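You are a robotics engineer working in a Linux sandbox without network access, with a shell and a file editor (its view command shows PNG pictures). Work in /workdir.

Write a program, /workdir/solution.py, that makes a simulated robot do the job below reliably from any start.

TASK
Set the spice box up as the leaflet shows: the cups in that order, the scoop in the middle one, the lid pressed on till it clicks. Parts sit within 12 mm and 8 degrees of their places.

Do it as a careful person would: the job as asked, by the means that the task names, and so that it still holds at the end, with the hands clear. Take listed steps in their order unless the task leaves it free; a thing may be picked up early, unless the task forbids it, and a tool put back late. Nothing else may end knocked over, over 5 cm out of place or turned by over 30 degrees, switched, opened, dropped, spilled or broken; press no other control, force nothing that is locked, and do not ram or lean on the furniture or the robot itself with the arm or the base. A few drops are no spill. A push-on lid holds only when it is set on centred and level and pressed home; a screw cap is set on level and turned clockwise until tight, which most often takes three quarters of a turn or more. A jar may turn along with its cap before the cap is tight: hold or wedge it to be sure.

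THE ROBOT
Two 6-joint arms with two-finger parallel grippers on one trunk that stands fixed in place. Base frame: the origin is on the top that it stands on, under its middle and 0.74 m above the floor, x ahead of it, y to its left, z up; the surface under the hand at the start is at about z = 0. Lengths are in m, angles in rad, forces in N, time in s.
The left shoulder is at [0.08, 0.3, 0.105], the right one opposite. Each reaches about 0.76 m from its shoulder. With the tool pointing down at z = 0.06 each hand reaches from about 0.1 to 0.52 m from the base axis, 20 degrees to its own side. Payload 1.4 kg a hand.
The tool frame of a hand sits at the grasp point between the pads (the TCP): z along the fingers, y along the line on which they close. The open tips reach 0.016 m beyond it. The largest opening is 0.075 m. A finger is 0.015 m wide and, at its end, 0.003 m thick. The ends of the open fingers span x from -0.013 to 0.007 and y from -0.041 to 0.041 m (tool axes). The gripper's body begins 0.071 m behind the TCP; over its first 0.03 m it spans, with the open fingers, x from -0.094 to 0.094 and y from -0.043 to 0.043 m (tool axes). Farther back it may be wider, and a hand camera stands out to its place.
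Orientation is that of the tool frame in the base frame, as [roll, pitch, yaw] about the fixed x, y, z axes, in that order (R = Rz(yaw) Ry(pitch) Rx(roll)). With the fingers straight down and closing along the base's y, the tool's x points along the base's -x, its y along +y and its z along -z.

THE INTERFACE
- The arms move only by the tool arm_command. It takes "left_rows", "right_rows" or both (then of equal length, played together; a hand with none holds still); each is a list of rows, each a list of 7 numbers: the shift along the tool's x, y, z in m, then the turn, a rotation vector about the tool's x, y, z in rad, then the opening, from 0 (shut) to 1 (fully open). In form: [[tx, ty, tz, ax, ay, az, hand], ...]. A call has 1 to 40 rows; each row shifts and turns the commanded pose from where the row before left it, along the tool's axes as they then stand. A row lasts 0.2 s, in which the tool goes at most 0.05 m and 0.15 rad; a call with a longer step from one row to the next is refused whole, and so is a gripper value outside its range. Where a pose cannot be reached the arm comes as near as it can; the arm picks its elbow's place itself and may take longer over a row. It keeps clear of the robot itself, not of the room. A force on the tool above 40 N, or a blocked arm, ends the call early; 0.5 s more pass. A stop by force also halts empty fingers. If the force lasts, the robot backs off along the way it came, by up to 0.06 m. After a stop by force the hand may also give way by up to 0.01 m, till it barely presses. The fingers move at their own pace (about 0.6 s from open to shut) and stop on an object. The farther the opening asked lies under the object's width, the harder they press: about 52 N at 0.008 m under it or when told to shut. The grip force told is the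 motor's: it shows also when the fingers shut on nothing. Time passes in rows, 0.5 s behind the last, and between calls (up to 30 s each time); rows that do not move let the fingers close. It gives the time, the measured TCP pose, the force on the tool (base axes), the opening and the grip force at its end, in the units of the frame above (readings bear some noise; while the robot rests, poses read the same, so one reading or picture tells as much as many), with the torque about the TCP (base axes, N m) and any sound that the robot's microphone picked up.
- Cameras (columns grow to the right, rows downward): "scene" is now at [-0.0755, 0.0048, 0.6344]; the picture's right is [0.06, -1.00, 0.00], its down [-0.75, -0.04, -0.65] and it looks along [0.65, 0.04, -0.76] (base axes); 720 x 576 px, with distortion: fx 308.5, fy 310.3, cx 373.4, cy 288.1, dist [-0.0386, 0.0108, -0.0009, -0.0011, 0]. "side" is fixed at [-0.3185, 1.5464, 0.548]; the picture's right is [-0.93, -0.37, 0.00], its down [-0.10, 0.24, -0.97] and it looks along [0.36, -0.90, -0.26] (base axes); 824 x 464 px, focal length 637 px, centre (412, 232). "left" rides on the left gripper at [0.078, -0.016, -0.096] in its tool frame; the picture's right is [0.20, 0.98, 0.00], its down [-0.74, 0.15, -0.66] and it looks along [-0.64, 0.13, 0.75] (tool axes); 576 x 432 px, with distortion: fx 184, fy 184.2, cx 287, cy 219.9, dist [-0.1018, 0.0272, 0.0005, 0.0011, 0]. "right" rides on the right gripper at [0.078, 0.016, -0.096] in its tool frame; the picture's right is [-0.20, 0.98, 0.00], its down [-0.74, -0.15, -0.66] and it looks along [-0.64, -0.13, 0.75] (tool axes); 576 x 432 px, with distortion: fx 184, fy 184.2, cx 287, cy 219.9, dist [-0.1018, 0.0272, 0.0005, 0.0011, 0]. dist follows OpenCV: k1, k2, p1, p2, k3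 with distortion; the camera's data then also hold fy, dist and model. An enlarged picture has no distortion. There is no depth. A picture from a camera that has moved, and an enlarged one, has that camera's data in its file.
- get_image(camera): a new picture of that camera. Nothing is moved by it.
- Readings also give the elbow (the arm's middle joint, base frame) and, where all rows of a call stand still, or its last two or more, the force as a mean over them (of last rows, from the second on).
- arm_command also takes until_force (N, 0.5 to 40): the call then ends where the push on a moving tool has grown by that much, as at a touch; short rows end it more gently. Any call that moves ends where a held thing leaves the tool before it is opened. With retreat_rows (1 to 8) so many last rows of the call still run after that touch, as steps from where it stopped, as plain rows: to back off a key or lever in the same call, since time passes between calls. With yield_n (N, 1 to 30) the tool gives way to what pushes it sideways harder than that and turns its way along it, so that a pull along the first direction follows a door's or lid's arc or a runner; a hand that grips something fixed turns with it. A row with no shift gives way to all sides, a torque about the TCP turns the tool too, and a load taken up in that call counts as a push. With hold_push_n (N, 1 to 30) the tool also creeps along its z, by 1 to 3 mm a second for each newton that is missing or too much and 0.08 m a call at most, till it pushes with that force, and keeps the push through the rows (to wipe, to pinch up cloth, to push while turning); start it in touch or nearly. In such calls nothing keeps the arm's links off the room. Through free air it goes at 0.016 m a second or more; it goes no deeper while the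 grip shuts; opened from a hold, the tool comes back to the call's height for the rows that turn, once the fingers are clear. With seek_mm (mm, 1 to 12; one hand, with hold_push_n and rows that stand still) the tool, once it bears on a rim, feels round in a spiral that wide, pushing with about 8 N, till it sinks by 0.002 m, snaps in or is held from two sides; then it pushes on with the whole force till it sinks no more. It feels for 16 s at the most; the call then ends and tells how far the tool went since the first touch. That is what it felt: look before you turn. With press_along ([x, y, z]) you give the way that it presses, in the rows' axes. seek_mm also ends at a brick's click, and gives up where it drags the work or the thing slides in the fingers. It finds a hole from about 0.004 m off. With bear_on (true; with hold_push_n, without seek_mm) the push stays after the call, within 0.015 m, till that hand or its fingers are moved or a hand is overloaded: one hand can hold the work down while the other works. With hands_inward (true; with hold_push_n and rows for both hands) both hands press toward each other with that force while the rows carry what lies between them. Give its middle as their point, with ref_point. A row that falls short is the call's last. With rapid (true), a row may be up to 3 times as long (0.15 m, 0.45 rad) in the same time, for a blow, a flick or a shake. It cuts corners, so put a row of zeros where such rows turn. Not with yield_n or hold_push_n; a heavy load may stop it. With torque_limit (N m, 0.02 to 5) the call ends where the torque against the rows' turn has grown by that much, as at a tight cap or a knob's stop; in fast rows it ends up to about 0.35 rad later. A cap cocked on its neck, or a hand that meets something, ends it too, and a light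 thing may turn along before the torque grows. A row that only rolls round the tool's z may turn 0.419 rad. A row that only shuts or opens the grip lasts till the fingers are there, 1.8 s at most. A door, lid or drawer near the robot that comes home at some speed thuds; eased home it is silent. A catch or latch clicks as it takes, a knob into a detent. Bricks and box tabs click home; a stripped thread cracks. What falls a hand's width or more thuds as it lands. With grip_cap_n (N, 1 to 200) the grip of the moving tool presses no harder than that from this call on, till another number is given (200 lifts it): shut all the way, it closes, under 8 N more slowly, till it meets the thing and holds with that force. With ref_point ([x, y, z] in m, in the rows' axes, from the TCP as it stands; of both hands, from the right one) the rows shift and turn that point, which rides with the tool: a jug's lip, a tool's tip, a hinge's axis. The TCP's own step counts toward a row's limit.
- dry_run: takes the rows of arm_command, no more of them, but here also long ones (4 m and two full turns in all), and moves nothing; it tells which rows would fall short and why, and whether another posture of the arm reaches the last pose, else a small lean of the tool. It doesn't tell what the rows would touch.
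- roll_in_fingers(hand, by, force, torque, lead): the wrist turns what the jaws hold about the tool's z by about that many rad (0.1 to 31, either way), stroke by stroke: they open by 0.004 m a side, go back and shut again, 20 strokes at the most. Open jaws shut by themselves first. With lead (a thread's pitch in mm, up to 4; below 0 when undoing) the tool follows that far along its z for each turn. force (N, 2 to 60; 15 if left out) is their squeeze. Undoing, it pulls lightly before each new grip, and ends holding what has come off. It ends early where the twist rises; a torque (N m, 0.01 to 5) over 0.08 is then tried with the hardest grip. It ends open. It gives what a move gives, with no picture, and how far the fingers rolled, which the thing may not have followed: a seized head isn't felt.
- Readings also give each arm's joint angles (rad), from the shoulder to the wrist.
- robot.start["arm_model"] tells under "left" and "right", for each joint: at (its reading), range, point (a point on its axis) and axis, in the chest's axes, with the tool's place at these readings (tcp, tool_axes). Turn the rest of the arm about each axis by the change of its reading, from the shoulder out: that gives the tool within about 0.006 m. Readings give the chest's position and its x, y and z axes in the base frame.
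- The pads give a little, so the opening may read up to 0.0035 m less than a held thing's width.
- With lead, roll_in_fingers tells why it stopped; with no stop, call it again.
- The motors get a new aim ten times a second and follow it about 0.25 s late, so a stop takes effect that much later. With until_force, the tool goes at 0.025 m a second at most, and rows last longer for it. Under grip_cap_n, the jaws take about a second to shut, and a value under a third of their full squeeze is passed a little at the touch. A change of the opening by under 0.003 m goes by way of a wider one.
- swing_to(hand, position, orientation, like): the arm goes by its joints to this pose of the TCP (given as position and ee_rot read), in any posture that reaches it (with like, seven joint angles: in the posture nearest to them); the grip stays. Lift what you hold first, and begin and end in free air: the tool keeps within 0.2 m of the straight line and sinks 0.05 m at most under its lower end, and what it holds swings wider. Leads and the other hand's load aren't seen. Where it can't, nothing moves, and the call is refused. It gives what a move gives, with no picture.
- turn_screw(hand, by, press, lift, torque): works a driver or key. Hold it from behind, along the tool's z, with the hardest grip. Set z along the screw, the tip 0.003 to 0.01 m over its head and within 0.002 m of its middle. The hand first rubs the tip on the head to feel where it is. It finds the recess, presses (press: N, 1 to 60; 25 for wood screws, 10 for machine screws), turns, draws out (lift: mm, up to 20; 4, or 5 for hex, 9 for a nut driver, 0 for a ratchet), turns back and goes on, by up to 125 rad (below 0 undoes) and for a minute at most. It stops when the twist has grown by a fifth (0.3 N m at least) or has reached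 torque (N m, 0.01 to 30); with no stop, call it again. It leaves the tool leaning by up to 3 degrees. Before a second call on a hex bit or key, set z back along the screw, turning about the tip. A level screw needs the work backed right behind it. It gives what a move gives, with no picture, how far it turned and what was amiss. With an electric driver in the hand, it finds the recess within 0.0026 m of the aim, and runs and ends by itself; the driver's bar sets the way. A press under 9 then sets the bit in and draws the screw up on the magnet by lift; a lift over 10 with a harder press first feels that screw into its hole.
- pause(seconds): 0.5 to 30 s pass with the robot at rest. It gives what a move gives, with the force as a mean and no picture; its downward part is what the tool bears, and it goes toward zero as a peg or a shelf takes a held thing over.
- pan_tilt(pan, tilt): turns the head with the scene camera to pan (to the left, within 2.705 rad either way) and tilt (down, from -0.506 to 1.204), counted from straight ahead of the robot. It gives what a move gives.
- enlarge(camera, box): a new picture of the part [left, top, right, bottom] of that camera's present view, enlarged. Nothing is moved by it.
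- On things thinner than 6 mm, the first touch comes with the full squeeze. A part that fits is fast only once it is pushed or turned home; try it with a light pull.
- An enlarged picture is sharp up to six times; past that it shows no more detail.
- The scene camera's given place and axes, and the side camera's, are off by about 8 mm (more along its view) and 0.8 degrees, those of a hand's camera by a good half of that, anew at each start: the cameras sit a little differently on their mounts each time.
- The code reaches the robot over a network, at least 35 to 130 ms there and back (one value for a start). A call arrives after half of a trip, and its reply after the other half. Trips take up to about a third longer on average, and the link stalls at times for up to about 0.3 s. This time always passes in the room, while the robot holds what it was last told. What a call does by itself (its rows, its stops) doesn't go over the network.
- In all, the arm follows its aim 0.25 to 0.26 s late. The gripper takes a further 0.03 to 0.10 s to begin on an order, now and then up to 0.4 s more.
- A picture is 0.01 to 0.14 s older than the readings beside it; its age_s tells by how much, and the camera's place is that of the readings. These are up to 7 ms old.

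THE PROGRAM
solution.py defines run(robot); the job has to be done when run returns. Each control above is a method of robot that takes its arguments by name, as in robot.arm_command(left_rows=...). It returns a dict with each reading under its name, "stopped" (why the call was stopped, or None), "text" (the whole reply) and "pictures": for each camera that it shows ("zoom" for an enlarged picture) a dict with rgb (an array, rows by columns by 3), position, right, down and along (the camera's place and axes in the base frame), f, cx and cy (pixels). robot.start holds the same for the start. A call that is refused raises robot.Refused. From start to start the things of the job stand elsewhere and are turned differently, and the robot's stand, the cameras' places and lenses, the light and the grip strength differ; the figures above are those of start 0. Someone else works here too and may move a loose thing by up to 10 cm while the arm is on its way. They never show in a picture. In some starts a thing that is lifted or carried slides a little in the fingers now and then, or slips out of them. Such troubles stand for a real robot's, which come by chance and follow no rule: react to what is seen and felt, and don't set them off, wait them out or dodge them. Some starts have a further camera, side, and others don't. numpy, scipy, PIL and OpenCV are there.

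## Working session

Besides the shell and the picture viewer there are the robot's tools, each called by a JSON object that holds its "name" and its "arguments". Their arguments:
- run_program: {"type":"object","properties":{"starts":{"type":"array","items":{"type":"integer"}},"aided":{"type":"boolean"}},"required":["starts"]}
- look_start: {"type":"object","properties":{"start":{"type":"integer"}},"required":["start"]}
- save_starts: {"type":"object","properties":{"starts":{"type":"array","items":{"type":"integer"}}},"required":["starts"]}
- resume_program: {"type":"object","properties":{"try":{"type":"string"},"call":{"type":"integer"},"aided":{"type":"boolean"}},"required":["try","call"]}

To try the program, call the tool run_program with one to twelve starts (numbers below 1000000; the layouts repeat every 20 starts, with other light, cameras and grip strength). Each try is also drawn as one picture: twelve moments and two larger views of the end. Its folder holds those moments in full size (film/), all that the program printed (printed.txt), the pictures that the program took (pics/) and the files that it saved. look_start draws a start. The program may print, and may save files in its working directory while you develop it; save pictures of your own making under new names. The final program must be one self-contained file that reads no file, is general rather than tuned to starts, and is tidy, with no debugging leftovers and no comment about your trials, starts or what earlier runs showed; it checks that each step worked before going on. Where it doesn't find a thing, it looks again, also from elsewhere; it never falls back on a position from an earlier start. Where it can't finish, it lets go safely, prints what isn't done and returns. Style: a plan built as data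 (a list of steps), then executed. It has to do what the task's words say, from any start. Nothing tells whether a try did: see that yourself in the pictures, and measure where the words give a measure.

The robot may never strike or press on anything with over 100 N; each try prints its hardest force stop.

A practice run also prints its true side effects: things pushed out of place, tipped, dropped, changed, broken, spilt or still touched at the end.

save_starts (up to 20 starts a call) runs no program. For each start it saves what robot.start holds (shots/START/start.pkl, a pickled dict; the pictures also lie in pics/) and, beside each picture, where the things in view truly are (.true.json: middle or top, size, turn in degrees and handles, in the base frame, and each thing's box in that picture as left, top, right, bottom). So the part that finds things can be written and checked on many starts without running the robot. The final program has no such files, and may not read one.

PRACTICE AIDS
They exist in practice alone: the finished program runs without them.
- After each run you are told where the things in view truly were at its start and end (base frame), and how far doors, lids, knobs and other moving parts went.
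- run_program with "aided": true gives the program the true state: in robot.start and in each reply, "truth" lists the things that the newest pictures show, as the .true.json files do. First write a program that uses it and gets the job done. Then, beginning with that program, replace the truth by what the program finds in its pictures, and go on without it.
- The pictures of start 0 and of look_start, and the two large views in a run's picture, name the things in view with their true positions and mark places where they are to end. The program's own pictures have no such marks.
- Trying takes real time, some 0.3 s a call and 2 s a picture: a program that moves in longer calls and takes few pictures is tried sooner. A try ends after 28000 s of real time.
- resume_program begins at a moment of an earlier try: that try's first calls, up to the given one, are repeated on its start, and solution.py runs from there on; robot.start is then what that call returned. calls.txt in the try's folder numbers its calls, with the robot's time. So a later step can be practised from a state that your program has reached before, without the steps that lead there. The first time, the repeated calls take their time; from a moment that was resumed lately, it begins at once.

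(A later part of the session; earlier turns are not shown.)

```bash
cd /workdir; cat src/c_arm.py src/d_plan.py
```

```text
# ---------------------------------------------------------------- the arms

class Chain:
    """The kinematics of one arm."""
    JOINTS = [0, 1, 3, 4, 5, 6]

    def __init__(self, model, chest):
        self.home = np.array(model["at"])[self.JOINTS]
        self.limits = np.array(model["range"])[self.JOINTS] + [0.025, -0.025]
        self.limits[2, 0] = 0.45
        self.points = np.array(model["point"])[self.JOINTS] + chest
        self.spins = unit(np.array(model["axis"])[self.JOINTS])
        self.tool = np.array(model["tcp"]) + chest, proper(np.array(model["tool_axes"]).T)
        self.foot = at_height(self.points[0], 0.0)

    def forward(self, joints):
        axes, shift = np.eye(3), np.zeros(3)
        spins, points = np.empty((6, 3)), np.empty((6, 3))
        for i in range(6):
            spins[i], points[i] = axes @ self.spins[i], axes @ self.points[i] + shift
            step = turn(spins[i] * (joints[i] - self.home[i]))
            axes, shift = step @ axes, step @ (shift - points[i]) + points[i]
        place = axes @ self.tool[0] + shift
        return place, axes @ self.tool[1], np.vstack([np.cross(spins, place - points).T, spins.T])

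    def solve(self, place, axes):
        """The joints for the nearest pose that the arm reaches; the attitude gives way before the place."""
        azimuth = bearing(place - self.foot)
        joints = self.home.copy()
        joints[0] = azimuth * self.spins[0, 2]
        joints[5] = wrap(attitude_angles(axes)[0] - azimuth) * self.spins[5, 2]
        joints = np.clip(joints, *self.limits.T)
        weights = np.array([1, 1, 1, 0.02, 0.02, 0.02])
        for _ in range(40):
            here, held, slopes = self.forward(joints)
            miss = np.r_[place - here, cv2.Rodrigues(axes @ held.T)[0].ravel()] * weights
            slopes = slopes * weights[:, None]
            for _ in range(3):
                step = np.linalg.solve(slopes.T @ slopes + 2e-6 * np.eye(6), slopes.T @ miss)
                stuck = np.abs(np.clip(joints + step, *self.limits.T) - joints) < 1e-9
                if not slopes[:, stuck].any():
                    break
                slopes[:, stuck] = 0
            if np.abs(step).max() < 2e-4:
                break
            joints = np.clip(joints + step * min(1, 0.4 / np.abs(step).max()), *self.limits.T)
        return joints

    def nearest(self, place, axes):
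        return self.forward(self.solve(place, axes))[:2]

    def shortfall(self, place, axes):
        """By how much (rad) the attitude must give way; a place out of reach counts as much more."""
        here, held = self.nearest(place, axes)
        return length(turn_vector(held @ axes.T)) + 30 * length(here - place)

    def influence(self, joints):
        """How the arm's errors shift and turn the tool: each joint's offset, the sag of three, and what is left."""
        here, home = (np.hstack([slopes, slopes[:, 1:4] * slopes[2, 1:4]])
                      for slopes in (self.forward(joints)[2], self.forward(self.home)[2]))
        here[:3] -= home[:3]
        return np.hstack([here, np.eye(6)[:, :5]])


def finger_edges(gap):
    """The outer edges and tips of both fingers as the hand's camera sees them, in tool axes."""
    lines = [([7, 1.9, 10.8], [7, 5.9, -12.9], 12), ([7, 5.9, -13.9], [7, 16.0, -38.7], 10),
             ([7, 0.2, 12.3], [7, 1.0, 12.3], 4)]
    points, tangents = [], []
    for side, (a, b, count) in itertools.product((-1, 1), lines):
        points.append((np.linspace(a, b, count) * 1e-3 + [0, gap / 2, 0]) * [1, side, 1])
        tangents.append(np.tile(unit(np.subtract(b, a)) * [side, 1, side], (count, 1)))
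    return np.vstack(points), np.vstack(tangents)


class Arm:
    """One arm with its gripper and its camera.

    The readings are off by centimetres and degrees.  A Kalman filter learns their errors from
    the rims that the camera measures: tool is its pose in the room's frame, aim in that of the readings.
    """
    ERRORS = np.array([0.015, 0.03, 0.03, 0.05, 0.03, 0.03] + [0.05] * 3 + [0.01, 0.01, 0.003] + [0.005] * 2)
    DRIFT = np.array([0.0] * 9 + [0.001] * 3 + [0.008] * 2)

    def __init__(self, robot, side):
        self.robot, self.side = robot, side
        self.chain = Chain(robot.start["arm_model"][side], np.array(robot.start["chest position"]))
        self.foot = self.chain.foot
        self.errors, self.doubt, self.levelled = np.zeros(len(self.ERRORS)), np.diag(self.ERRORS ** 2), False
        self.note(robot.start)
        self.aim = place, axes = self.read_pose
        self.opening, self.sounds, self.calibrated = 1.0, "", False
        self.lens = robot.start["pictures"][side]
        seen = View(self.lens)
        self.eye = axes.T @ (seen.place - place), axes.T @ seen.axes

    def note(self, reading):
        self.reading, self.gap = reading, reading[self.side + "_grip_width"]
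        self.force = np.array(reading[self.side + "_ft_force"])
        self.joints = np.array(reading[self.side + "_joint angles"])[Chain.JOINTS]
        self.read_pose = place, axes = (np.array(reading[self.side + "_position"]),
                                        Rotation.from_euler("xyz", reading[self.side + "_ee_rot"]).as_matrix())
        error = self.chain.influence(self.joints) @ self.errors
        self.tool = Solid(place + error[:3], turn(error[3:]) @ axes)

    def as_read(self, place, axes):
        """What the readings show when the tool is at a pose."""
        read = place, axes
        for _ in range(2):
            error = self.chain.influence(self.chain.solve(*read)) @ self.errors
            read = place - error[:3], turn(-error[3:]) @ axes
        return read

    def learn(self, found, known):
        """Learns from a level thing that was just measured, and whose place is known.  Gives it as it lies then."""
        seen, miss = self.tool.relative(found), known - found.centre
        slopes = self.chain.influence(self.joints)
        slopes = np.vstack([slopes[:3] + np.cross(slopes[3:].T, found.centre - self.tool.centre).T, slopes[3:5]])
        self.doubt = self.doubt + np.diag(self.DRIFT ** 2)
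        across = max(0.004, 0.3 * length(miss[:2]))
        noise = np.diag(np.array([across, across, 0.002, 0.002, 0.002]) ** 2)
        gain = self.doubt @ slopes.T @ np.linalg.inv(slopes @ self.doubt @ slopes.T + noise)
        self.errors = self.errors + gain @ np.r_[miss, np.cross(found.normal, UP)[:2]]
        self.doubt = self.doubt - gain @ slopes @ self.doubt
        self.levelled = True
        self.note(self.reading)
        return self.tool.carrying(seen)

    def rows(self, poses):
        rows, start = [], self.aim
        for place, axes in poses:
            rows.append([*(start[1].T @ (place - start[0])), *turn_vector(start[1].T @ axes), self.opening])
            start = place, axes
        return [[float(value) for value in row] for row in rows]

    def command(self, rows, **options):
        self.note(self.robot.arm_command(**{self.side + "_rows": rows}, **options))
        self.sounds += str(self.reading.get("heard", ""))
        stopped = self.reading["stopped"] or self.reading.get(self.side + " hand out of reach, approached as far as the arm can")
        if stopped:
            self.aim = self.read_pose
        return stopped

    def follow(self, poses, pace, **options):
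        """Moves the aim through the poses, by pace (m) a row at most, and lets the links come to rest.

        Gives the reason if it was stopped.
        """
        steps, last = [], self.aim
        for place, axes in (self.chain.nearest(*pose) for pose in poses):
            swing = turn_vector(axes @ last[1].T)
            count = int(max(length(place - last[0]) / pace, length(swing) / 0.14)) + 1
            steps += [(last[0] + (place - last[0]) * k / count, turn(swing * k / count) @ last[1])
                      for k in range(1, count + 1)]
            last = place, axes
        steps += [last] * SETTLING_ROWS
        for first in range(0, len(steps), 40):
            batch = steps[first:first + 40]
            stopped = self.command(self.rows(batch), **options)
            if stopped:
                return stopped
            self.aim = batch[-1]
            if length(self.aim[0] - self.read_pose[0]) > 0.03:
                self.aim = self.read_pose
                return "the arm fell short"
        return None

    def shift(self, vector, pace=0.015, **options):
        return self.follow([(self.aim[0] + vector, self.aim[1])], pace, **options)

    def corrected(self, point, goal, axes):
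        """The aim that brings a point of the tool to its goal, if the arm trails it as it does now."""
        wanted, (place, held) = self.as_read(goal - axes @ point, axes), self.read_pose
        place, axes = self.aim[0] + wanted[0] - place, wanted[1] @ held.T @ self.aim[1]
        reached = self.chain.nearest(place, axes)[1]
        return place + (axes - reached) @ point, reached

    def approach(self, point, goal, axes):
        """Brings a point of the tool to its goal with a run-up, so that friction and play always lie the same way."""
        aim = self.corrected(point, goal, axes)
        joints = self.chain.solve(*aim)
        way = np.ones(6)
        way[1:4] = np.sign(np.linalg.solve(self.chain.forward(joints)[2], [0, 0, -1, 0, 0, 0]))[1:4]
        before = self.chain.forward(joints - way * RUN_UP)[:2]
        return self.follow([before, before, aim], 0.012)

    def lower(self, point, goal, axes):
        """Lowers a point of the tool to its goal, or till it bears on something.  Gives by how much it stays short."""
        short = (self.tool.at(point) - goal)[2]
        for _ in range(3):
            before = short
            stopped = self.follow([self.corrected(point, goal, axes)], 0.012, until_force=TOUCH)
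            short = (self.tool.at(point) - goal)[2]
            if short < 0.0015 or before - short < 0.002 or stopped and "force" not in stopped:
                break
        return short

    def arc(self, start, end):
        """Poses from start to end that swing round the arm's foot, but no farther ahead or aside than the two."""
        def polar(place, axes):
            out = place - self.foot
            yaw, tilt, lean = attitude_angles(axes)
            return np.array([bearing(out), length(out[:2]), out[2], wrap(yaw - bearing(out)), tilt, lean])
        a, b = polar(*start), polar(*end)
        change = b - a
        way = length([change[0] * max(a[1], b[1]), change[1], change[2]])
        count = int(max(way / 0.03, length([change[0] + change[3], change[4], change[5]]) / 0.125)) + 1
        ahead = max(start[0][0], end[0][0], self.foot[0] + 0.27) - self.foot[0]
        aside = max(abs(start[0][1] - self.foot[1]), abs(end[0][1] - self.foot[1]), 0.3)
        poses = []
        for azimuth, radius, z, roll, tilt, lean in np.linspace(a, b, count + 1)[1:]:
            radius = min(radius, ahead / max(np.cos(azimuth), 1e-3), aside / max(abs(np.sin(azimuth)), 1e-3))
            poses.append((self.foot + heading(azimuth) * radius + z * UP, attitude(azimuth + roll, tilt, lean)))
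        return poses

    def route(self, place, axes):
        """The way to a pose: out of the far side and away from the foot first, into them last."""
        def gate(place, axes):
            out = at_height(place - self.foot, 0.0)
            share = min(1.0, (OPEN_GROUND - self.foot[0]) / max(out[0], 1e-3))
            return place + out * (max(share, 0.2 / length(out)) - 1), axes
        end = self.as_read(place, axes)
        stops = [self.aim, end]
        if abs(bearing(place - self.foot) - bearing(self.aim[0] - self.foot)) > 0.15:
            stops[1:1] = gate(*self.aim), gate(*end)
        return [pose for a, b in zip(stops, stops[1:]) for pose in self.arc(a, b)]

    def travel(self, place, axes, pace=0.04):
        return self.follow(self.route(place, axes), pace)

    def is_clear(self, place, axes):
        """Whether the arm can go down to a pose without meeting the robot."""
        poses = self.route(at_height(place, CARRY_HEIGHT), axes)[::-3][::-1]
        poses += [self.as_read(place + above * UP, axes) for above in (0.06, 0.03, 0.0)]
        rows = self.rows([self.chain.nearest(*pose) for pose in poses])
        report = self.robot.dry_run(**{self.side + "_rows": rows}).get(self.side + " hand would fall short", "")
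        return all(int(row) <= len(rows) - 3 for row in re.findall(r"\d+", report.split("(")[0]))

    def set_gap(self, gap, **options):
        self.opening = float(np.clip(gap / FULL_GAP, 0, 1))
        return self.command([[0, 0, 0, 0, 0, 0, self.opening]], **options)

    def drag(self, vector):
        """Wipes along a level vector with a light push."""
        place, axes = self.aim
        poses = [(place + share * vector, axes) for share in np.clip(np.linspace(-0.5, 1.3, 19), 0, 1)]
        if not self.command(self.rows(poses), hold_push_n=3, press_along=[float(value) for value in -axes[2]]):
            self.aim = at_height(place + vector, self.read_pose[0][2]), axes

    def press(self):
        """Pushes down step by step till something snaps or the push is as hard as it may be, and eases off again."""
        start = self.aim
        for _ in range(12):
            if "snap" in self.sounds or self.force[2] > PRESS or self.shift(-0.002 * UP):
                break
            log("    press", self.force, self.tool.centre * 1000, "true", in_tin("lid"))
        self.follow([start], 0.012)
        return "snap" in self.sounds

    def placed(self, picture):
        return View(picture, self.tool.at(self.eye[0]), self.tool.axes @ self.eye[1])

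    def enlarge(self, box):
        return self.robot.enlarge(camera=self.side, box=box)["pictures"]["zoom"]

    def look(self, centre, radius):
        """A picture from the hand that shows a level disc."""
        return self.placed(self.enlarge(box_around(self.placed(self.lens), circle(centre, UP, radius)[0], 4)))

    def calibrate(self):
        """Finds where the camera sits against the fingers, from their outline open and shut."""
        views, edges = [], []
        box = box_around(self.placed(self.lens), self.tool.at(finger_edges(FULL_GAP)[0]), 14)
        for gap in (0.0, FULL_GAP):
            self.set_gap(gap)
            views.append(View(self.enlarge(box), *self.eye))
            edges.append(finger_edges(self.gap))
        view = views[1]
        detector = Steps(np.linalg.norm(view.image - views[0].image, axis=2), 3.0)
        points, tangents = (np.vstack(part) for part in zip(*edges))
        trials = []
        for far in np.arange(-0.015, 0.0151, 0.003):
            along = far * unit(-view.place)
            shift, score = best_shift(detector, *view.outline(points + along, tangents), 45)
            moved = view.place + view.ray(view.pixel(along) + shift) * length(along - view.place)
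            trials.append((score, np.r_[moved, 0, 0, 0]))
        x, seen = fit_curve(view, detector, lambda x: (points @ turn(x[3:]).T + x[:3], tangents),
                            max(trials, key=lambda t: t[0])[1], [0.01] * 3 + [0.005] * 3)
        log("calibrate", self.side, x * 1000, seen.mean())
        self.calibrated = seen.mean() > 0.6
        if self.calibrated:
            self.eye = turn(-x[3:]) @ (self.eye[0] - x[:3]), turn(-x[3:]) @ self.eye[1]
        return self.calibrated


def box_around(view, points, margin):
    """A box in the picture, of the picture's own shape, that holds the points."""
    pixels = view.pixel(points)
    low, high = pixels.min(0) - margin, pixels.max(0) + margin
    size = view.size * np.clip(max((high - low) / view.size), 0.12, 1.0)
    corner = np.clip((low + high - size) / 2, 0, view.size - size)
    return [int(value) for value in (*corner, *(corner + size))]

# ---------------------------------------------------------------- choosing grips

# A way to hold a thing: the point of it that comes between the pads, and how far under that the fingertips go; the
# way that the hand faces, from the thing's x (None if it is round); where along the fingertips it is held; its width.
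Grip = namedtuple("Grip", "cost point depth facing slide width opening")
# A kind of thing: how to measure it, the share of its edges that must show, its size, and the ways to hold it.
Kind = namedtuple("Kind", "find least radius height squeeze grips")
# An upright cylinder that the hand must keep off; with a bore it is a wall.
Obstacle = namedtuple("Obstacle", "top radius bore", defaults=(0.0,))
# How a hand stands to take or leave a thing.
Stance = namedtuple("Stance", "cost arm grip tilt yaw")

CUP_GRIPS = [Grip(cost, (0, 0, 0), 0.012, None, slide, 0.055, opening)
             for cost, slide, opening in ((0, 0.004, 0.072), (0.6, 0, 0.072), (1.6, -0.004, 0.072), (2, 0.002, 0.061))]
CUP = Kind(find_cup, 0.5, CUP_RADIUS, CUP_HEIGHT, 10, CUP_GRIPS)
FALLEN = LYING, UPENDED = [Kind(find_fallen, 0.42, 0.045, 0.03, 10, [Grip(0, (0, 0, 0), depth, None, 0, 0.055, FULL_GAP)])
                           for depth in (0.009, -0.007)]
HANDLE_GRIPS = [Grip(cost, (x, 0, 0), 0.006, facing, 0, 0.0075, opening)
                for facing in (np.pi, 0) for cost, x, opening in ((0, 0.02, 0.016), (1, 0.022, 0.013))]
BOWL_GRIPS = [Grip(1 + 100 * abs(slide), (0, 0, 0), 0.006, facing, slide, 0.024, 0.032)
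              for facing in np.radians([180, 0, 45, -45, 135, -135]) for slide in (0, -0.004, 0.004)]
LENGTH_GRIPS = [Grip(1 + 100 * abs(slide), (0.01, 0, 0), 0.006, facing, slide, 0.044, 0.054)
                for facing in (np.pi / 2, -np.pi / 2) for slide in (0, -0.003, 0.004)]
IN_BOWL = [Grip(0, (0, 0, 0), 0.012, facing, 0.001, 0.0, 0.0) for facing in (np.pi, 0)]
SCOOP = Kind(find_scoop, 0.5, HANDLE_END, SCOOP_HEIGHT, 15, HANDLE_GRIPS + BOWL_GRIPS + LENGTH_GRIPS)
LID = Kind(find_knob, 0.5, KNOB, LID_HEIGHT, 50, [Grip(0, (0, 0, 0), 0.017, None, 0, 0.032, 0.055)])
KINDS = dict(dict.fromkeys(CUPS, CUP), scoop=SCOOP, lid=LID)

TILTS = sorted(np.radians([-30, -22, -15, -8, 0, 8, 14, 20, 25, 30, 35, 40, 45, 50, 55]), key=lambda tilt: abs(tilt - 0.33))
YAWS = np.radians(np.arange(-180, 180, 10))
COLLISION, WORST, HOPELESS = 12, 14, 70
# What it costs to let a thing go at a slant (rad): it drops upright, else onto its side, else onto its head.
UNRIGHTED = [0, 0.7, 1.05, 1.9, 2.3, np.pi], [0, 3, 25, 28, 50, 52]


def kind_of(name, pose):
    if name in CUPS and pose.slant > TOPPLED:
        return LYING if pose.slant < np.pi - TOPPLED else UPENDED
    return KINDS[name]


def finger_points(gap):
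    points = [[x, gap / 2 + max(0.003, 0.0014 + 0.16 * up, 0.4 * up - 0.006), FINGERTIP[2] - up]
              for up in (0, 0.003, 0.006, 0.009, 0.012, 0.016, 0.02, 0.026, 0.035, 0.05)
              for x in np.linspace(-0.007 - up, 0.007, 7)]
    return np.vstack([points, np.multiply(points, [1, -1, 1])])


def body_points(gap):
    """The corners of the hand's camera, of its body and of the fingers' roots."""
    rows = [(0.086, -0.089, 0.03), (0.099, -0.105, 0.03), (0.05, -0.11, 0.03), (0.007, -0.071, 0.05), (-0.094, -0.071, 0.05)]
    rows += [(x, -0.052, gap / 2 + 0.034) for x in (0.007, -0.025, -0.06, -0.09)]
    return np.array([[x, y, z] for x, z, half in rows for y in np.linspace(-half, half, 5)])


def clearance(points, obstacles):
    """The least distance of any of the points from the obstacles."""
    if not obstacles:
        return np.inf
    tops, radii, bores = map(np.array, zip(*obstacles))
    offsets = points[:, None] - tops
    out = radial(offsets)
    return np.maximum(np.maximum(out - radii, bores - out), offsets[..., 2]).min()


def from_robot(points, arm):
    """How far points keep out of the zones round the head's post and the arms' feet in which a hand may be blocked."""
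    zones = (0.0, 0.08), (arm.foot, 0.125), (arm.foot * [1, -1, 1], 0.135)
    return min(np.min(radial(points - middle)) - radius for middle, radius in zones)


def grip_tip(grip):
    return FINGERTIP + [grip.slide, 0, 0]


def grip_point(pose, grip):
    return pose.at(np.array(grip.point)) - grip.depth * UP


class Site:
    """A thing's pose at which a hand is to take or leave it with one grip.

    Only at a site that cannot be avoided does the hand go near the robot itself, if a dry run lets it.
    """

    def __init__(self, pose, grip, gap, obstacles, leaflet, arms, cost, avoidable):
        self.point, self.normal, self.grip, self.leaflet = grip_point(pose, grip), pose.normal, grip, leaflet
        self.fingers, self.body = finger_points(gap), body_points(gap)
        self.yaws = YAWS if grip.facing is None else [pose.yaw + grip.facing]
        self.obstacles = [obstacle for obstacle in obstacles if radial(obstacle.top - self.point) < obstacle.radius + 0.15]
        self.arms = [arm for arm in arms if radial(self.point - arm.foot) < 0.68]
        self.cost, self.avoidable, self.queues = cost, avoidable, {}
        if grip in BOWL_GRIPS:
            self.obstacles += [Obstacle(pose.at(np.array([x, 0, 0])), HANDLE_HALF - 0.002) for x in (0.016, 0.02, 0.024)]

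    def twist(self, arm, place, axes):
        """What it costs that the wrist is rolled, and that the fingers close askew on the thing."""
        roll = abs(wrap(attitude_angles(axes)[0] - bearing(self.point - arm.foot)))
        skew = self.grip.width * self.normal @ axes[:, 1] / (0.007 if self.grip.facing is None else 0.003)
        return 0.3 * roll ** 2 + (max(roll - 1.8, 0) / 0.08) ** 2 + skew ** 2

    def crowding(self, arm, place, axes):
        """What it costs that fingers and hand come near other things, or near the robot."""
        fingers, body = place + self.fingers @ axes.T, place + self.body @ axes.T
        beside = min(clearance(fingers, self.obstacles), from_leaflet(fingers, self.leaflet) - 0.003)
        room = min(clearance(body, self.obstacles), from_leaflet(body, self.leaflet) + 0.01, body[:, 2].min())
        near = -from_robot(np.vstack([body, place]), arm)
        return ((max(0.004 - beside, 0) / 0.002) ** 2 + COLLISION * np.clip(-beside / 0.001, 0, 1)
                + (max(0.022 - room, 0) / 0.006) ** 2 + (max(near, 0) / 0.035) ** 2)

    def strain(self, arm, place, axes):
        """What it costs that the arm comes near the end of its reach."""
        out = heading(bearing(place - arm.foot))
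        place, axes = arm.as_read(place + 0.008 * out, turn(0.05 * np.cross(UP, out)) @ axes)
        return sum((arm.chain.shortfall(place + rise * UP, axes) / allowed) ** 2 for rise, allowed in ((0, 0.02), (0.065, 0.04)))

    def blocking(self, arm, place, axes):
        if from_robot(np.vstack([place + self.body @ axes.T, place]), arm) > 0:
            return 0.0
        nearer = place - 0.004 * heading(bearing(place - arm.foot)) - 0.006 * UP
        return 0.0 if not self.avoidable and arm.is_clear(nearer, axes) else np.inf

    def stance(self, arm, tilt, limit):
        """The least costly way for an arm to stand here with this tilt, if it costs less than limit."""
        costs = self.twist, self.crowding, self.strain, self.blocking
        queue = self.queues.setdefault((arm, tilt), [(self.cost, 0, yaw) for yaw in self.yaws])
        while arm in self.arms and queue[0][0] < limit:
            cost, stage, yaw = queue[0]
            if stage == len(costs):
                return Stance(cost, arm, self.grip, tilt, yaw)
            axes = attitude(yaw, tilt)
            cost += costs[stage](arm, self.point - axes @ grip_tip(self.grip), axes)
            heapq.heapreplace(queue, (cost, stage + 1, yaw))
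        return None

    def release(self, arm, tilt, normal, limit):
        """How to stand here with a load whose normal is given in tool axes.  One that is not level is tilted back."""
        slants = {after: np.arccos(np.clip(attitude(0, after)[2] @ normal, -1, 1)) for after in [tilt, *TILTS]}
        if slants[tilt] < LEANING:
            return self.stance(arm, tilt, limit)
        best = None
        for after in sorted(slants, key=slants.get):
            cost = np.interp(slants[after], *UNRIGHTED)
            stance = self.stance(arm, after, limit - cost)
            if stance:
                limit = cost + stance.cost
                best = stance._replace(cost=limit)
        return best


def best_carry(sources, targets, limit=WORST):
    """The best stance in which to take a thing, with the cost of the whole carry.

    Sources and targets map grips to sites.
    """
    best = None
    for tilt, grip in itertools.product(TILTS, [grip for grip in sources if grip in targets]):
        cost = grip.cost + ((tilt - 0.3) / 0.35) ** 2 + (max(tilt - 0.45, 0) / 0.11) ** 2
        for arm in sources[grip].arms:
            start = sources[grip].stance(arm, tilt, limit - cost)
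            normal = start and sources[grip].normal @ attitude(start.yaw, tilt)
            end = start and targets[grip].release(arm, tilt, normal, limit - cost - start.cost)
            if end:
                limit = cost + start.cost + end.cost
                best = start._replace(cost=limit)
    return best
```

```bash
cd /workdir; sed -n 1,290p src/f_work.py
```

```text
# ---------------------------------------------------------------- the work

# What is in the fingers, where and how it was taken, its pose in tool axes, and whether it would not go into its place so.
Load = namedtuple("Load", "name kind origin stance held awkward")

# Where the cups' rims belong, from the middle of the tin's.
SUNK = (TIN_FLOOR + CUP_HEIGHT - TIN_HEIGHT) * UP
SLOTS = {MIDDLE: SUNK, **{name: SUNK + RING_RADIUS * heading(-index * np.pi / 3) for index, name in enumerate(RING)}}
# The scoop lies across the middle cup, on the spice, its handle to the right.
SCOOP_IN_CUP = Solid(np.array([0, (HANDLE_END - BOWL) / 2, SCOOP_HEIGHT - SPICE_DEPTH]), turn(-np.pi / 2 * UP))
# Where an arm waits: its azimuth to its own side, and its reach.  A load stays over the table.
AWAY, ACROSS, AHEAD = (2.4, 0.44), (-0.9, 0.44), (0.0, 0.22)
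# Where the left and the right arm wait while the head looks, and how far the head turns.
LOOKOUTS = [(AWAY, AWAY, 0.0), (AWAY, ACROSS, 0.0), (ACROSS, AWAY, 0.0), (AWAY, AWAY, 0.4), (AWAY, AWAY, -0.4)]


class Bench:
    """The two arms and what is known of the things: their poses, and in seated those in the tin, in the tin's axes."""

    def __init__(self, robot):
        self.robot = robot
        self.arms = [Arm(robot, "left"), Arm(robot, "right")]
        self.poses, self.seated, self.spots, self.tray_rim = {}, {}, [], []
        self.first_look, self.leaflet, self.load, self.parked, self.spoilt = None, None, None, {}, []
        self.head = self.first_head = tuple(robot.start["head pan, tilt"])
        self.clicked = False

    # ------------------------------------------------------------ moving about

    def carries(self, arm):
        return self.load is not None and self.load.stance.arm is arm

    def go(self, arm, place, axes):
        stopped = arm.travel(place, axes, 0.03 if self.carries(arm) else 0.04)
        if stopped:
            raise Trouble(f"the {arm.side} arm was stopped on its way: {stopped}")

    def rise(self, arm):
        missing = CARRY_HEIGHT - arm.tool.centre[2]
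        stopped = missing > 0.004 and arm.shift(missing * UP)
        if stopped:
            raise Trouble(f"the {arm.side} arm was stopped as it rose: {stopped}")

    def park(self, arm, berth=AWAY):
        tilt, height = 0.55, 0.18
        if self.carries(arm):
            berth, tilt, height = AHEAD if berth == AWAY else berth, self.load.stance.tilt, CARRY_HEIGHT
        if self.parked.get(arm) != berth:
            yaw = berth[0] * np.sign(arm.foot[1])
            self.parked.pop(arm, None)
            self.rise(arm)
            self.go(arm, arm.foot + berth[1] * heading(yaw) + height * UP, attitude(yaw, tilt))
            self.parked[arm] = berth

    def use(self, arm):
        """Clears the way for an arm; the first time, it learns its errors from the tin."""
        for other in self.arms:
            if other is not arm:
                self.park(other)
        self.parked.pop(arm, None)
        if not arm.levelled:
            out = at_height(self.known("tin").centre - arm.foot, 0.0)
            self.go(arm, arm.foot + np.clip(length(out) - 0.07, 0.2, 0.44) * unit(out) + 0.15 * UP, attitude(bearing(out), 0.42))
            self.sight_tin(arm, 0.05, 0.13)
            self.sight_tin(arm)

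    def hover(self, stance, point):
        axes = attitude(stance.yaw, stance.tilt)
        self.use(stance.arm)
        self.go(stance.arm, at_height(point - axes @ grip_tip(stance.grip), CARRY_HEIGHT), axes)

    # ------------------------------------------------------------ seeing from the head

    def known(self, name):
        if name not in self.poses:
            raise Trouble(f"the {name} is nowhere to be seen")
        return self.poses[name]

    def survey(self):
        """Looks over the table, with the arms and the head elsewhere as long as a loose thing is missing."""
        due = KINDS if all(map(self.is_done, CUPS)) else [*CUPS, "lid"]
        things = [name for name in ["tin", *due] if not self.load or name != self.load.name]
        found, self.spots = {}, []
        for index, (*berths, pan) in enumerate(LOOKOUTS):
            for arm, berth in sorted(zip(self.arms, berths), key=lambda pair: pair[1] != AWAY):
                self.park(arm, berth)
            head = self.first_head[0] + pan, self.first_head[1]
            if head != self.head:
                self.robot.pan_tilt(pan=head[0], tilt=head[1])
                self.head = head
            look = Survey(self.robot, self.leaflet)
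            self.first_look, self.leaflet = self.first_look or look, look.leaflet
            self.spots = self.spots or look.bare_spots()
            for name, pose in look.cups([name for name in things if name in CUPS]).items():
                if name not in found and all(radial(pose.centre - found[cup].centre) > 0.04 for cup in CUPS if cup in found):
                    found[name] = pose
            lost = [name for name in things if name in CUPS and name not in found and name not in self.seated]
            if lost and index == 0:
                found.update(zip(lost[:1], look.fallen_cups(self.first_look, [cup.centre for cup in found.values()])))
            if "lid" in things and "lid" not in found:
                found.update(look.lid())
            if "tin" not in found:
                found.update(look.tin(found.get("lid")))
            if "scoop" in things and "scoop" not in found and "scoop" not in self.seated:
                found.update(look.scoop([found[name].centre for name in CUPS if name in found]))
                self.tray_rim = look.tray_rim(found["scoop"].centre) if "scoop" in found else []
            if self.leaflet and "tin" in found and all(name in found or name in self.seated for name in things):
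                break
        if not self.leaflet:
            raise Trouble("the leaflet is nowhere to be seen")
        self.take_stock(found)

    def take_stock(self, found):
        """Takes over what the head found; the cups in the tin tell how the tin is turned."""
        self.poses = dict(found)
        tin = self.known("tin")
        inside = {name: tin.relative(found[name]) for name in CUPS
                  if name in found and radial(found[name].centre - tin.centre) < TIN_INSIDE and found[name].slant < LEVEL}
        turns = [heading(bearing(inside[name].centre) - bearing(self.seated[name].centre))
                 for name in RING if name in inside and name in self.seated]
        self.poses["tin"] = tin = tin._replace(axes=turn(bearing(np.sum(turns, 0)) * UP) if turns else np.eye(3))
        self.seated = {name: pose for name, pose in self.seated.items()
                       if name not in found or name in inside and radial(tin.at(pose.centre) - found[name].centre) < 0.008}
        for name in inside:
            self.seated.setdefault(name, Solid(at_height(tin.own(found[name].centre), SUNK[2])))
        self.place_seated()
        log("SURVEY", *["%s %s" % (n[:4], off_truth(n, p)) for n, p in self.poses.items()], "seated", list(self.seated), "spots", len(self.spots))

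    def place_seated(self):
        """Turns the tin's axes to fit the ring of cups as it stands, and gives the things in it their poses."""
        turns = [wrap(bearing(self.seated[name].centre) - bearing(SLOTS[name])) for name in RING if name in self.seated]
        ring = Solid(np.zeros(3), turn(np.mean([angle for angle in turns if abs(angle) < 0.2] or [0]) * UP))
        self.poses["tin"] = self.poses["tin"].carrying(ring)
        self.seated = {name: ring.relative(pose) if name == "scoop" else Solid(ring.own(pose.centre))
                       for name, pose in self.seated.items()}
        self.poses.update({name: self.poses["tin"].carrying(pose) for name, pose in self.seated.items()})

    # ------------------------------------------------------------ seeing from the hand

    def sight(self, arm, name, guess, search, slant):
        """Measures a loose thing."""
        kind = kind_of(name, guess)
        view = arm.look(guess.centre, kind.radius + search + 0.004)
        found = kind.find(view, guess, search, slant)
        log("  sight", name, found.seen, (found.centre - guess.centre) * 1000, np.degrees(found.normal[:2]), "z %.1f" % (1000 * found.centre[2]), "true", off_truth(name, found))
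        if found.seen < kind.least or length(found.centre - guess.centre) > 2 * search or found.centre[2] < 0:
            raise Trouble(f"the hand's camera does not find the {name} where it was")
        if kind is SCOOP or found.slant > (LEANING if kind is LID else LEVEL):
            return found
        if kind is LID:
            found = found.upright()
        on_top = found.centre[2] - self.poses[name].centre[2] > 0.025
        return found if on_top else arm.learn(found, self.poses[name].centre)

    def seated_cups(self):
        return {name: pose.centre for name, pose in self.seated.items() if name in CUPS}

    def sight_tin(self, arm, search=0.02, slant=0.04):
        """Measures the tin and the cups in it from where all of its rim shows.  Gives the cups that showed."""
        known, cups = self.known("tin"), self.seated_cups()
        view = arm.look(known.centre, TIN_RIM + search + 0.008)
        tin = find_ring(view, known.carrying(Solid(0.2 * search * UP)), TIN_RIM, search, 0.012, slant, list(cups.values()))
        log("  sight tin", tin.seen, (tin.centre - known.centre) * 1000, np.degrees(tin.normal[:2]), np.degrees(tin.yaw))
        if tin.seen < 0.45 + 0.05 * len(cups) or tin.slant > 0.22 or tin.centre[2] < TIN_HEIGHT / 2:
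            raise Trouble("the hand's camera does not find the tin where it was")
        return self.accept_tin(arm, view, tin)

    def track_tin(self, arm, around, radius):
        """Measures the tin anew from close by, with whatever rims show around a point."""
        known = self.poses["tin"]
        view = arm.look(around, radius)
        tin = find_ring(view, known, TIN_RIM, 0.008, 0.005, 0.01, list(self.seated_cups().values()), 0.004)
        log("    track", tin.seen, (tin.centre - known.centre) * 1000, np.degrees(tin.normal[:2]), np.degrees(tin.yaw))
        if tin.seen < 0.3:
            raise Trouble("the tin is no longer under the hand")
        self.accept_tin(arm, view, tin)

    def accept_tin(self, arm, view, tin):
        shown = []
        for name, offset in self.seated_cups().items():
            cup = find_ring(view, tin.carrying(Solid(offset)), CUP_RIM, 0.007, 0.0, 0.003, trust=0.0004)
            if cup.seen > 0.38:
                self.seated[name] = Solid(at_height(tin.own(cup.centre), SUNK[2]))
                shown.append(name)
        self.poses["tin"] = arm.learn(tin, at_height(self.poses["tin"].centre, TIN_HEIGHT)).upright()
        self.place_seated()
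        return shown

    def overlook(self, stance):
        self.hover(stance, self.known("tin").centre - 0.065 * heading(stance.yaw))
        return self.sight_tin(stance.arm)

    def is_held(self):
        return -0.0045 < self.load.stance.arm.gap - self.load.stance.grip.width < 0.003

    def measure_load(self):
        """Measures how the thing sits in the fingers, since it may slide, unless the camera has it edge on."""
        name, kind, _, stance, held, _ = self.load
        arm = stance.arm
        if not self.is_held():
            raise Trouble(f"the {name} is not in the fingers")
        known = arm.tool.carrying(held)
        if kind in FALLEN or held.own(arm.eye[0])[2] < 0.025:
            return
        found = kind.find(arm.look(known.centre, kind.radius + 0.01), known, 0.007, 0.12)
        log("    held", name, found.seen, "gap", arm.gap * 1000, (arm.tool.own(found.centre) - held.centre) * 1000, np.degrees(turn_vector(held.axes.T @ arm.tool.relative(found).axes)), "true", off_truth(name, found))
        if found.seen > (0.6 if kind is SCOOP else 0.4):
            self.load = self.load._replace(held=arm.tool.relative(found))

    # ------------------------------------------------------------ where things go

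    def slot(self, name):
        """A thing's place in the tin's axes.  A cup gives way a little to those that are in."""
        if name == "lid":
            return Solid(LID_PROUD * UP)
        if name == "scoop":
            return self.seated[MIDDLE].carrying(SCOOP_IN_CUP)
        trials = SLOTS[name] + [[x, y, 0] for x in ticks(0.005, 0.00025) for y in ticks(0.005, 0.00025)]
        gaps = [TIN_INSIDE - CUP_RADIUS - radial(trials)]
        gaps += [radial(trials - centre) - 2 * CUP_RADIUS for other, centre in self.seated_cups().items() if other != name]
        costs = 0.2 * radial(trials - SLOTS[name]) ** 2 + (np.maximum(0.0025 - np.array(gaps), 0) ** 2).sum(0)
        return Solid(trials[np.argmin(costs)])

    def is_done(self, name):
        if name == "lid":
            return self.clicked
        if name not in self.seated:
            return False
        if name == "scoop":
            miss = self.slot(name).relative(self.seated[name])
            return length(miss.centre) < 0.008 and length(turn_vector(miss.axes)) < np.radians(6)
        return radial(self.seated[name].centre - SLOTS[name]) < 0.009

    def obstacles(self, name):
        obstacles = [Obstacle(top, TRAY_RIM / 2) for top in self.tray_rim if name == "scoop"]
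        for other, pose in self.poses.items():
            if other == "tin":
                obstacles.append(Obstacle(pose.centre, TIN_RIM + 0.002, TIN_INSIDE))
            elif other == "lid" != name:
                obstacles += [Obstacle(pose.centre, KNOB), Obstacle(pose.centre - KNOB_HEIGHT * UP, LID_RADIUS)]
            elif other != name:
                hollow = (name, other) == ("scoop", MIDDLE)
                obstacles.append(Obstacle(pose.centre, KINDS[other].radius, hollow * (CUP_RIM - RIM_WIDTH / 2)))
        return obstacles

    def sites(self, name, pose, taking, grips=None, avoidable=False):
        """The sites for taking or leaving a thing.  Beside the leaflet only that side's arm goes."""
        x, y, _ = self.leaflet.own(pose.centre)
        arms, obstacles = [arm for arm in self.arms if x < -0.025 or y * arm.foot[1] > 0], self.obstacles(name)
        return {grip: Site(pose, grip, grip.opening if taking else grip.width + 0.004, obstacles, self.leaflet, arms,
                           4 * self.spoilt.count(grip) if pose is self.poses.get(name) else 0, avoidable)
                for grip in grips or kind_of(name, pose).grips}

    def targets(self, name):
        return self.sites(name, self.known("tin").carrying(self.slot(name)), False, HANDLE_GRIPS if name == "scoop" else None)

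    def rests(self, name, kind):
        """Poses in which a thing would stand on the bare table, those near the tin first."""
        obstacles = self.obstacles(name)
        room = 0.012 + (LID_RADIUS if kind is LID else kind.radius)
        spots = sorted(self.spots, key=lambda spot: radial(spot - self.known("tin").centre))
        return [Solid(spot + (kind.height + TRAY_FLOOR / 2) * UP, turn(yaw * UP)) for spot in spots
                if from_robot(spot, self.arms[0]) > 0.05 and all(radial(spot - top) > radius + room for top, radius, _ in obstacles)
                for yaw in (YAWS[::3] if kind is SCOOP else [0.0])]

    def plan_detour(self, name, kind, limit, first_leg):
        """The first leg's stance and the rest by way of which a thing comes to its place at the least cost."""
        targets, best = self.targets(name), None
        for rest in self.rests(name, kind):
            leg = first_leg(rest, limit)
            onward = leg and best_carry(targets, self.sites(name, rest, True, list(targets), True), min(WORST, limit - leg.cost))
            if onward:
                best, limit = (leg, rest), leg.cost + onward.cost - 0.2
        return best

    def plan_pickup(self, name):
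        """How to take a thing: for its place if one arm can do that with ease, else for a rest on the way."""
        pose = self.known(name)
        if from_robot(pose.centre, self.arms[0]) < 0.13:
            for arm in self.arms:
                self.park(arm)
        sources = self.sites(name, pose, True)
        best = best_carry(sources, self.targets(name)) if pose.slant < SLANTED else None
        if not best or best.cost > 7:
            detour = self.plan_detour(name, kind_of(name, pose), best.cost - 4 if best else HOPELESS, lambda rest, limit:
                                      best_carry(sources, self.sites(name, rest, False, list(sources), True), limit))
            best = detour[0] if detour else best
        if not best:
            raise Trouble(f"no grip takes the {name} on its way")
```

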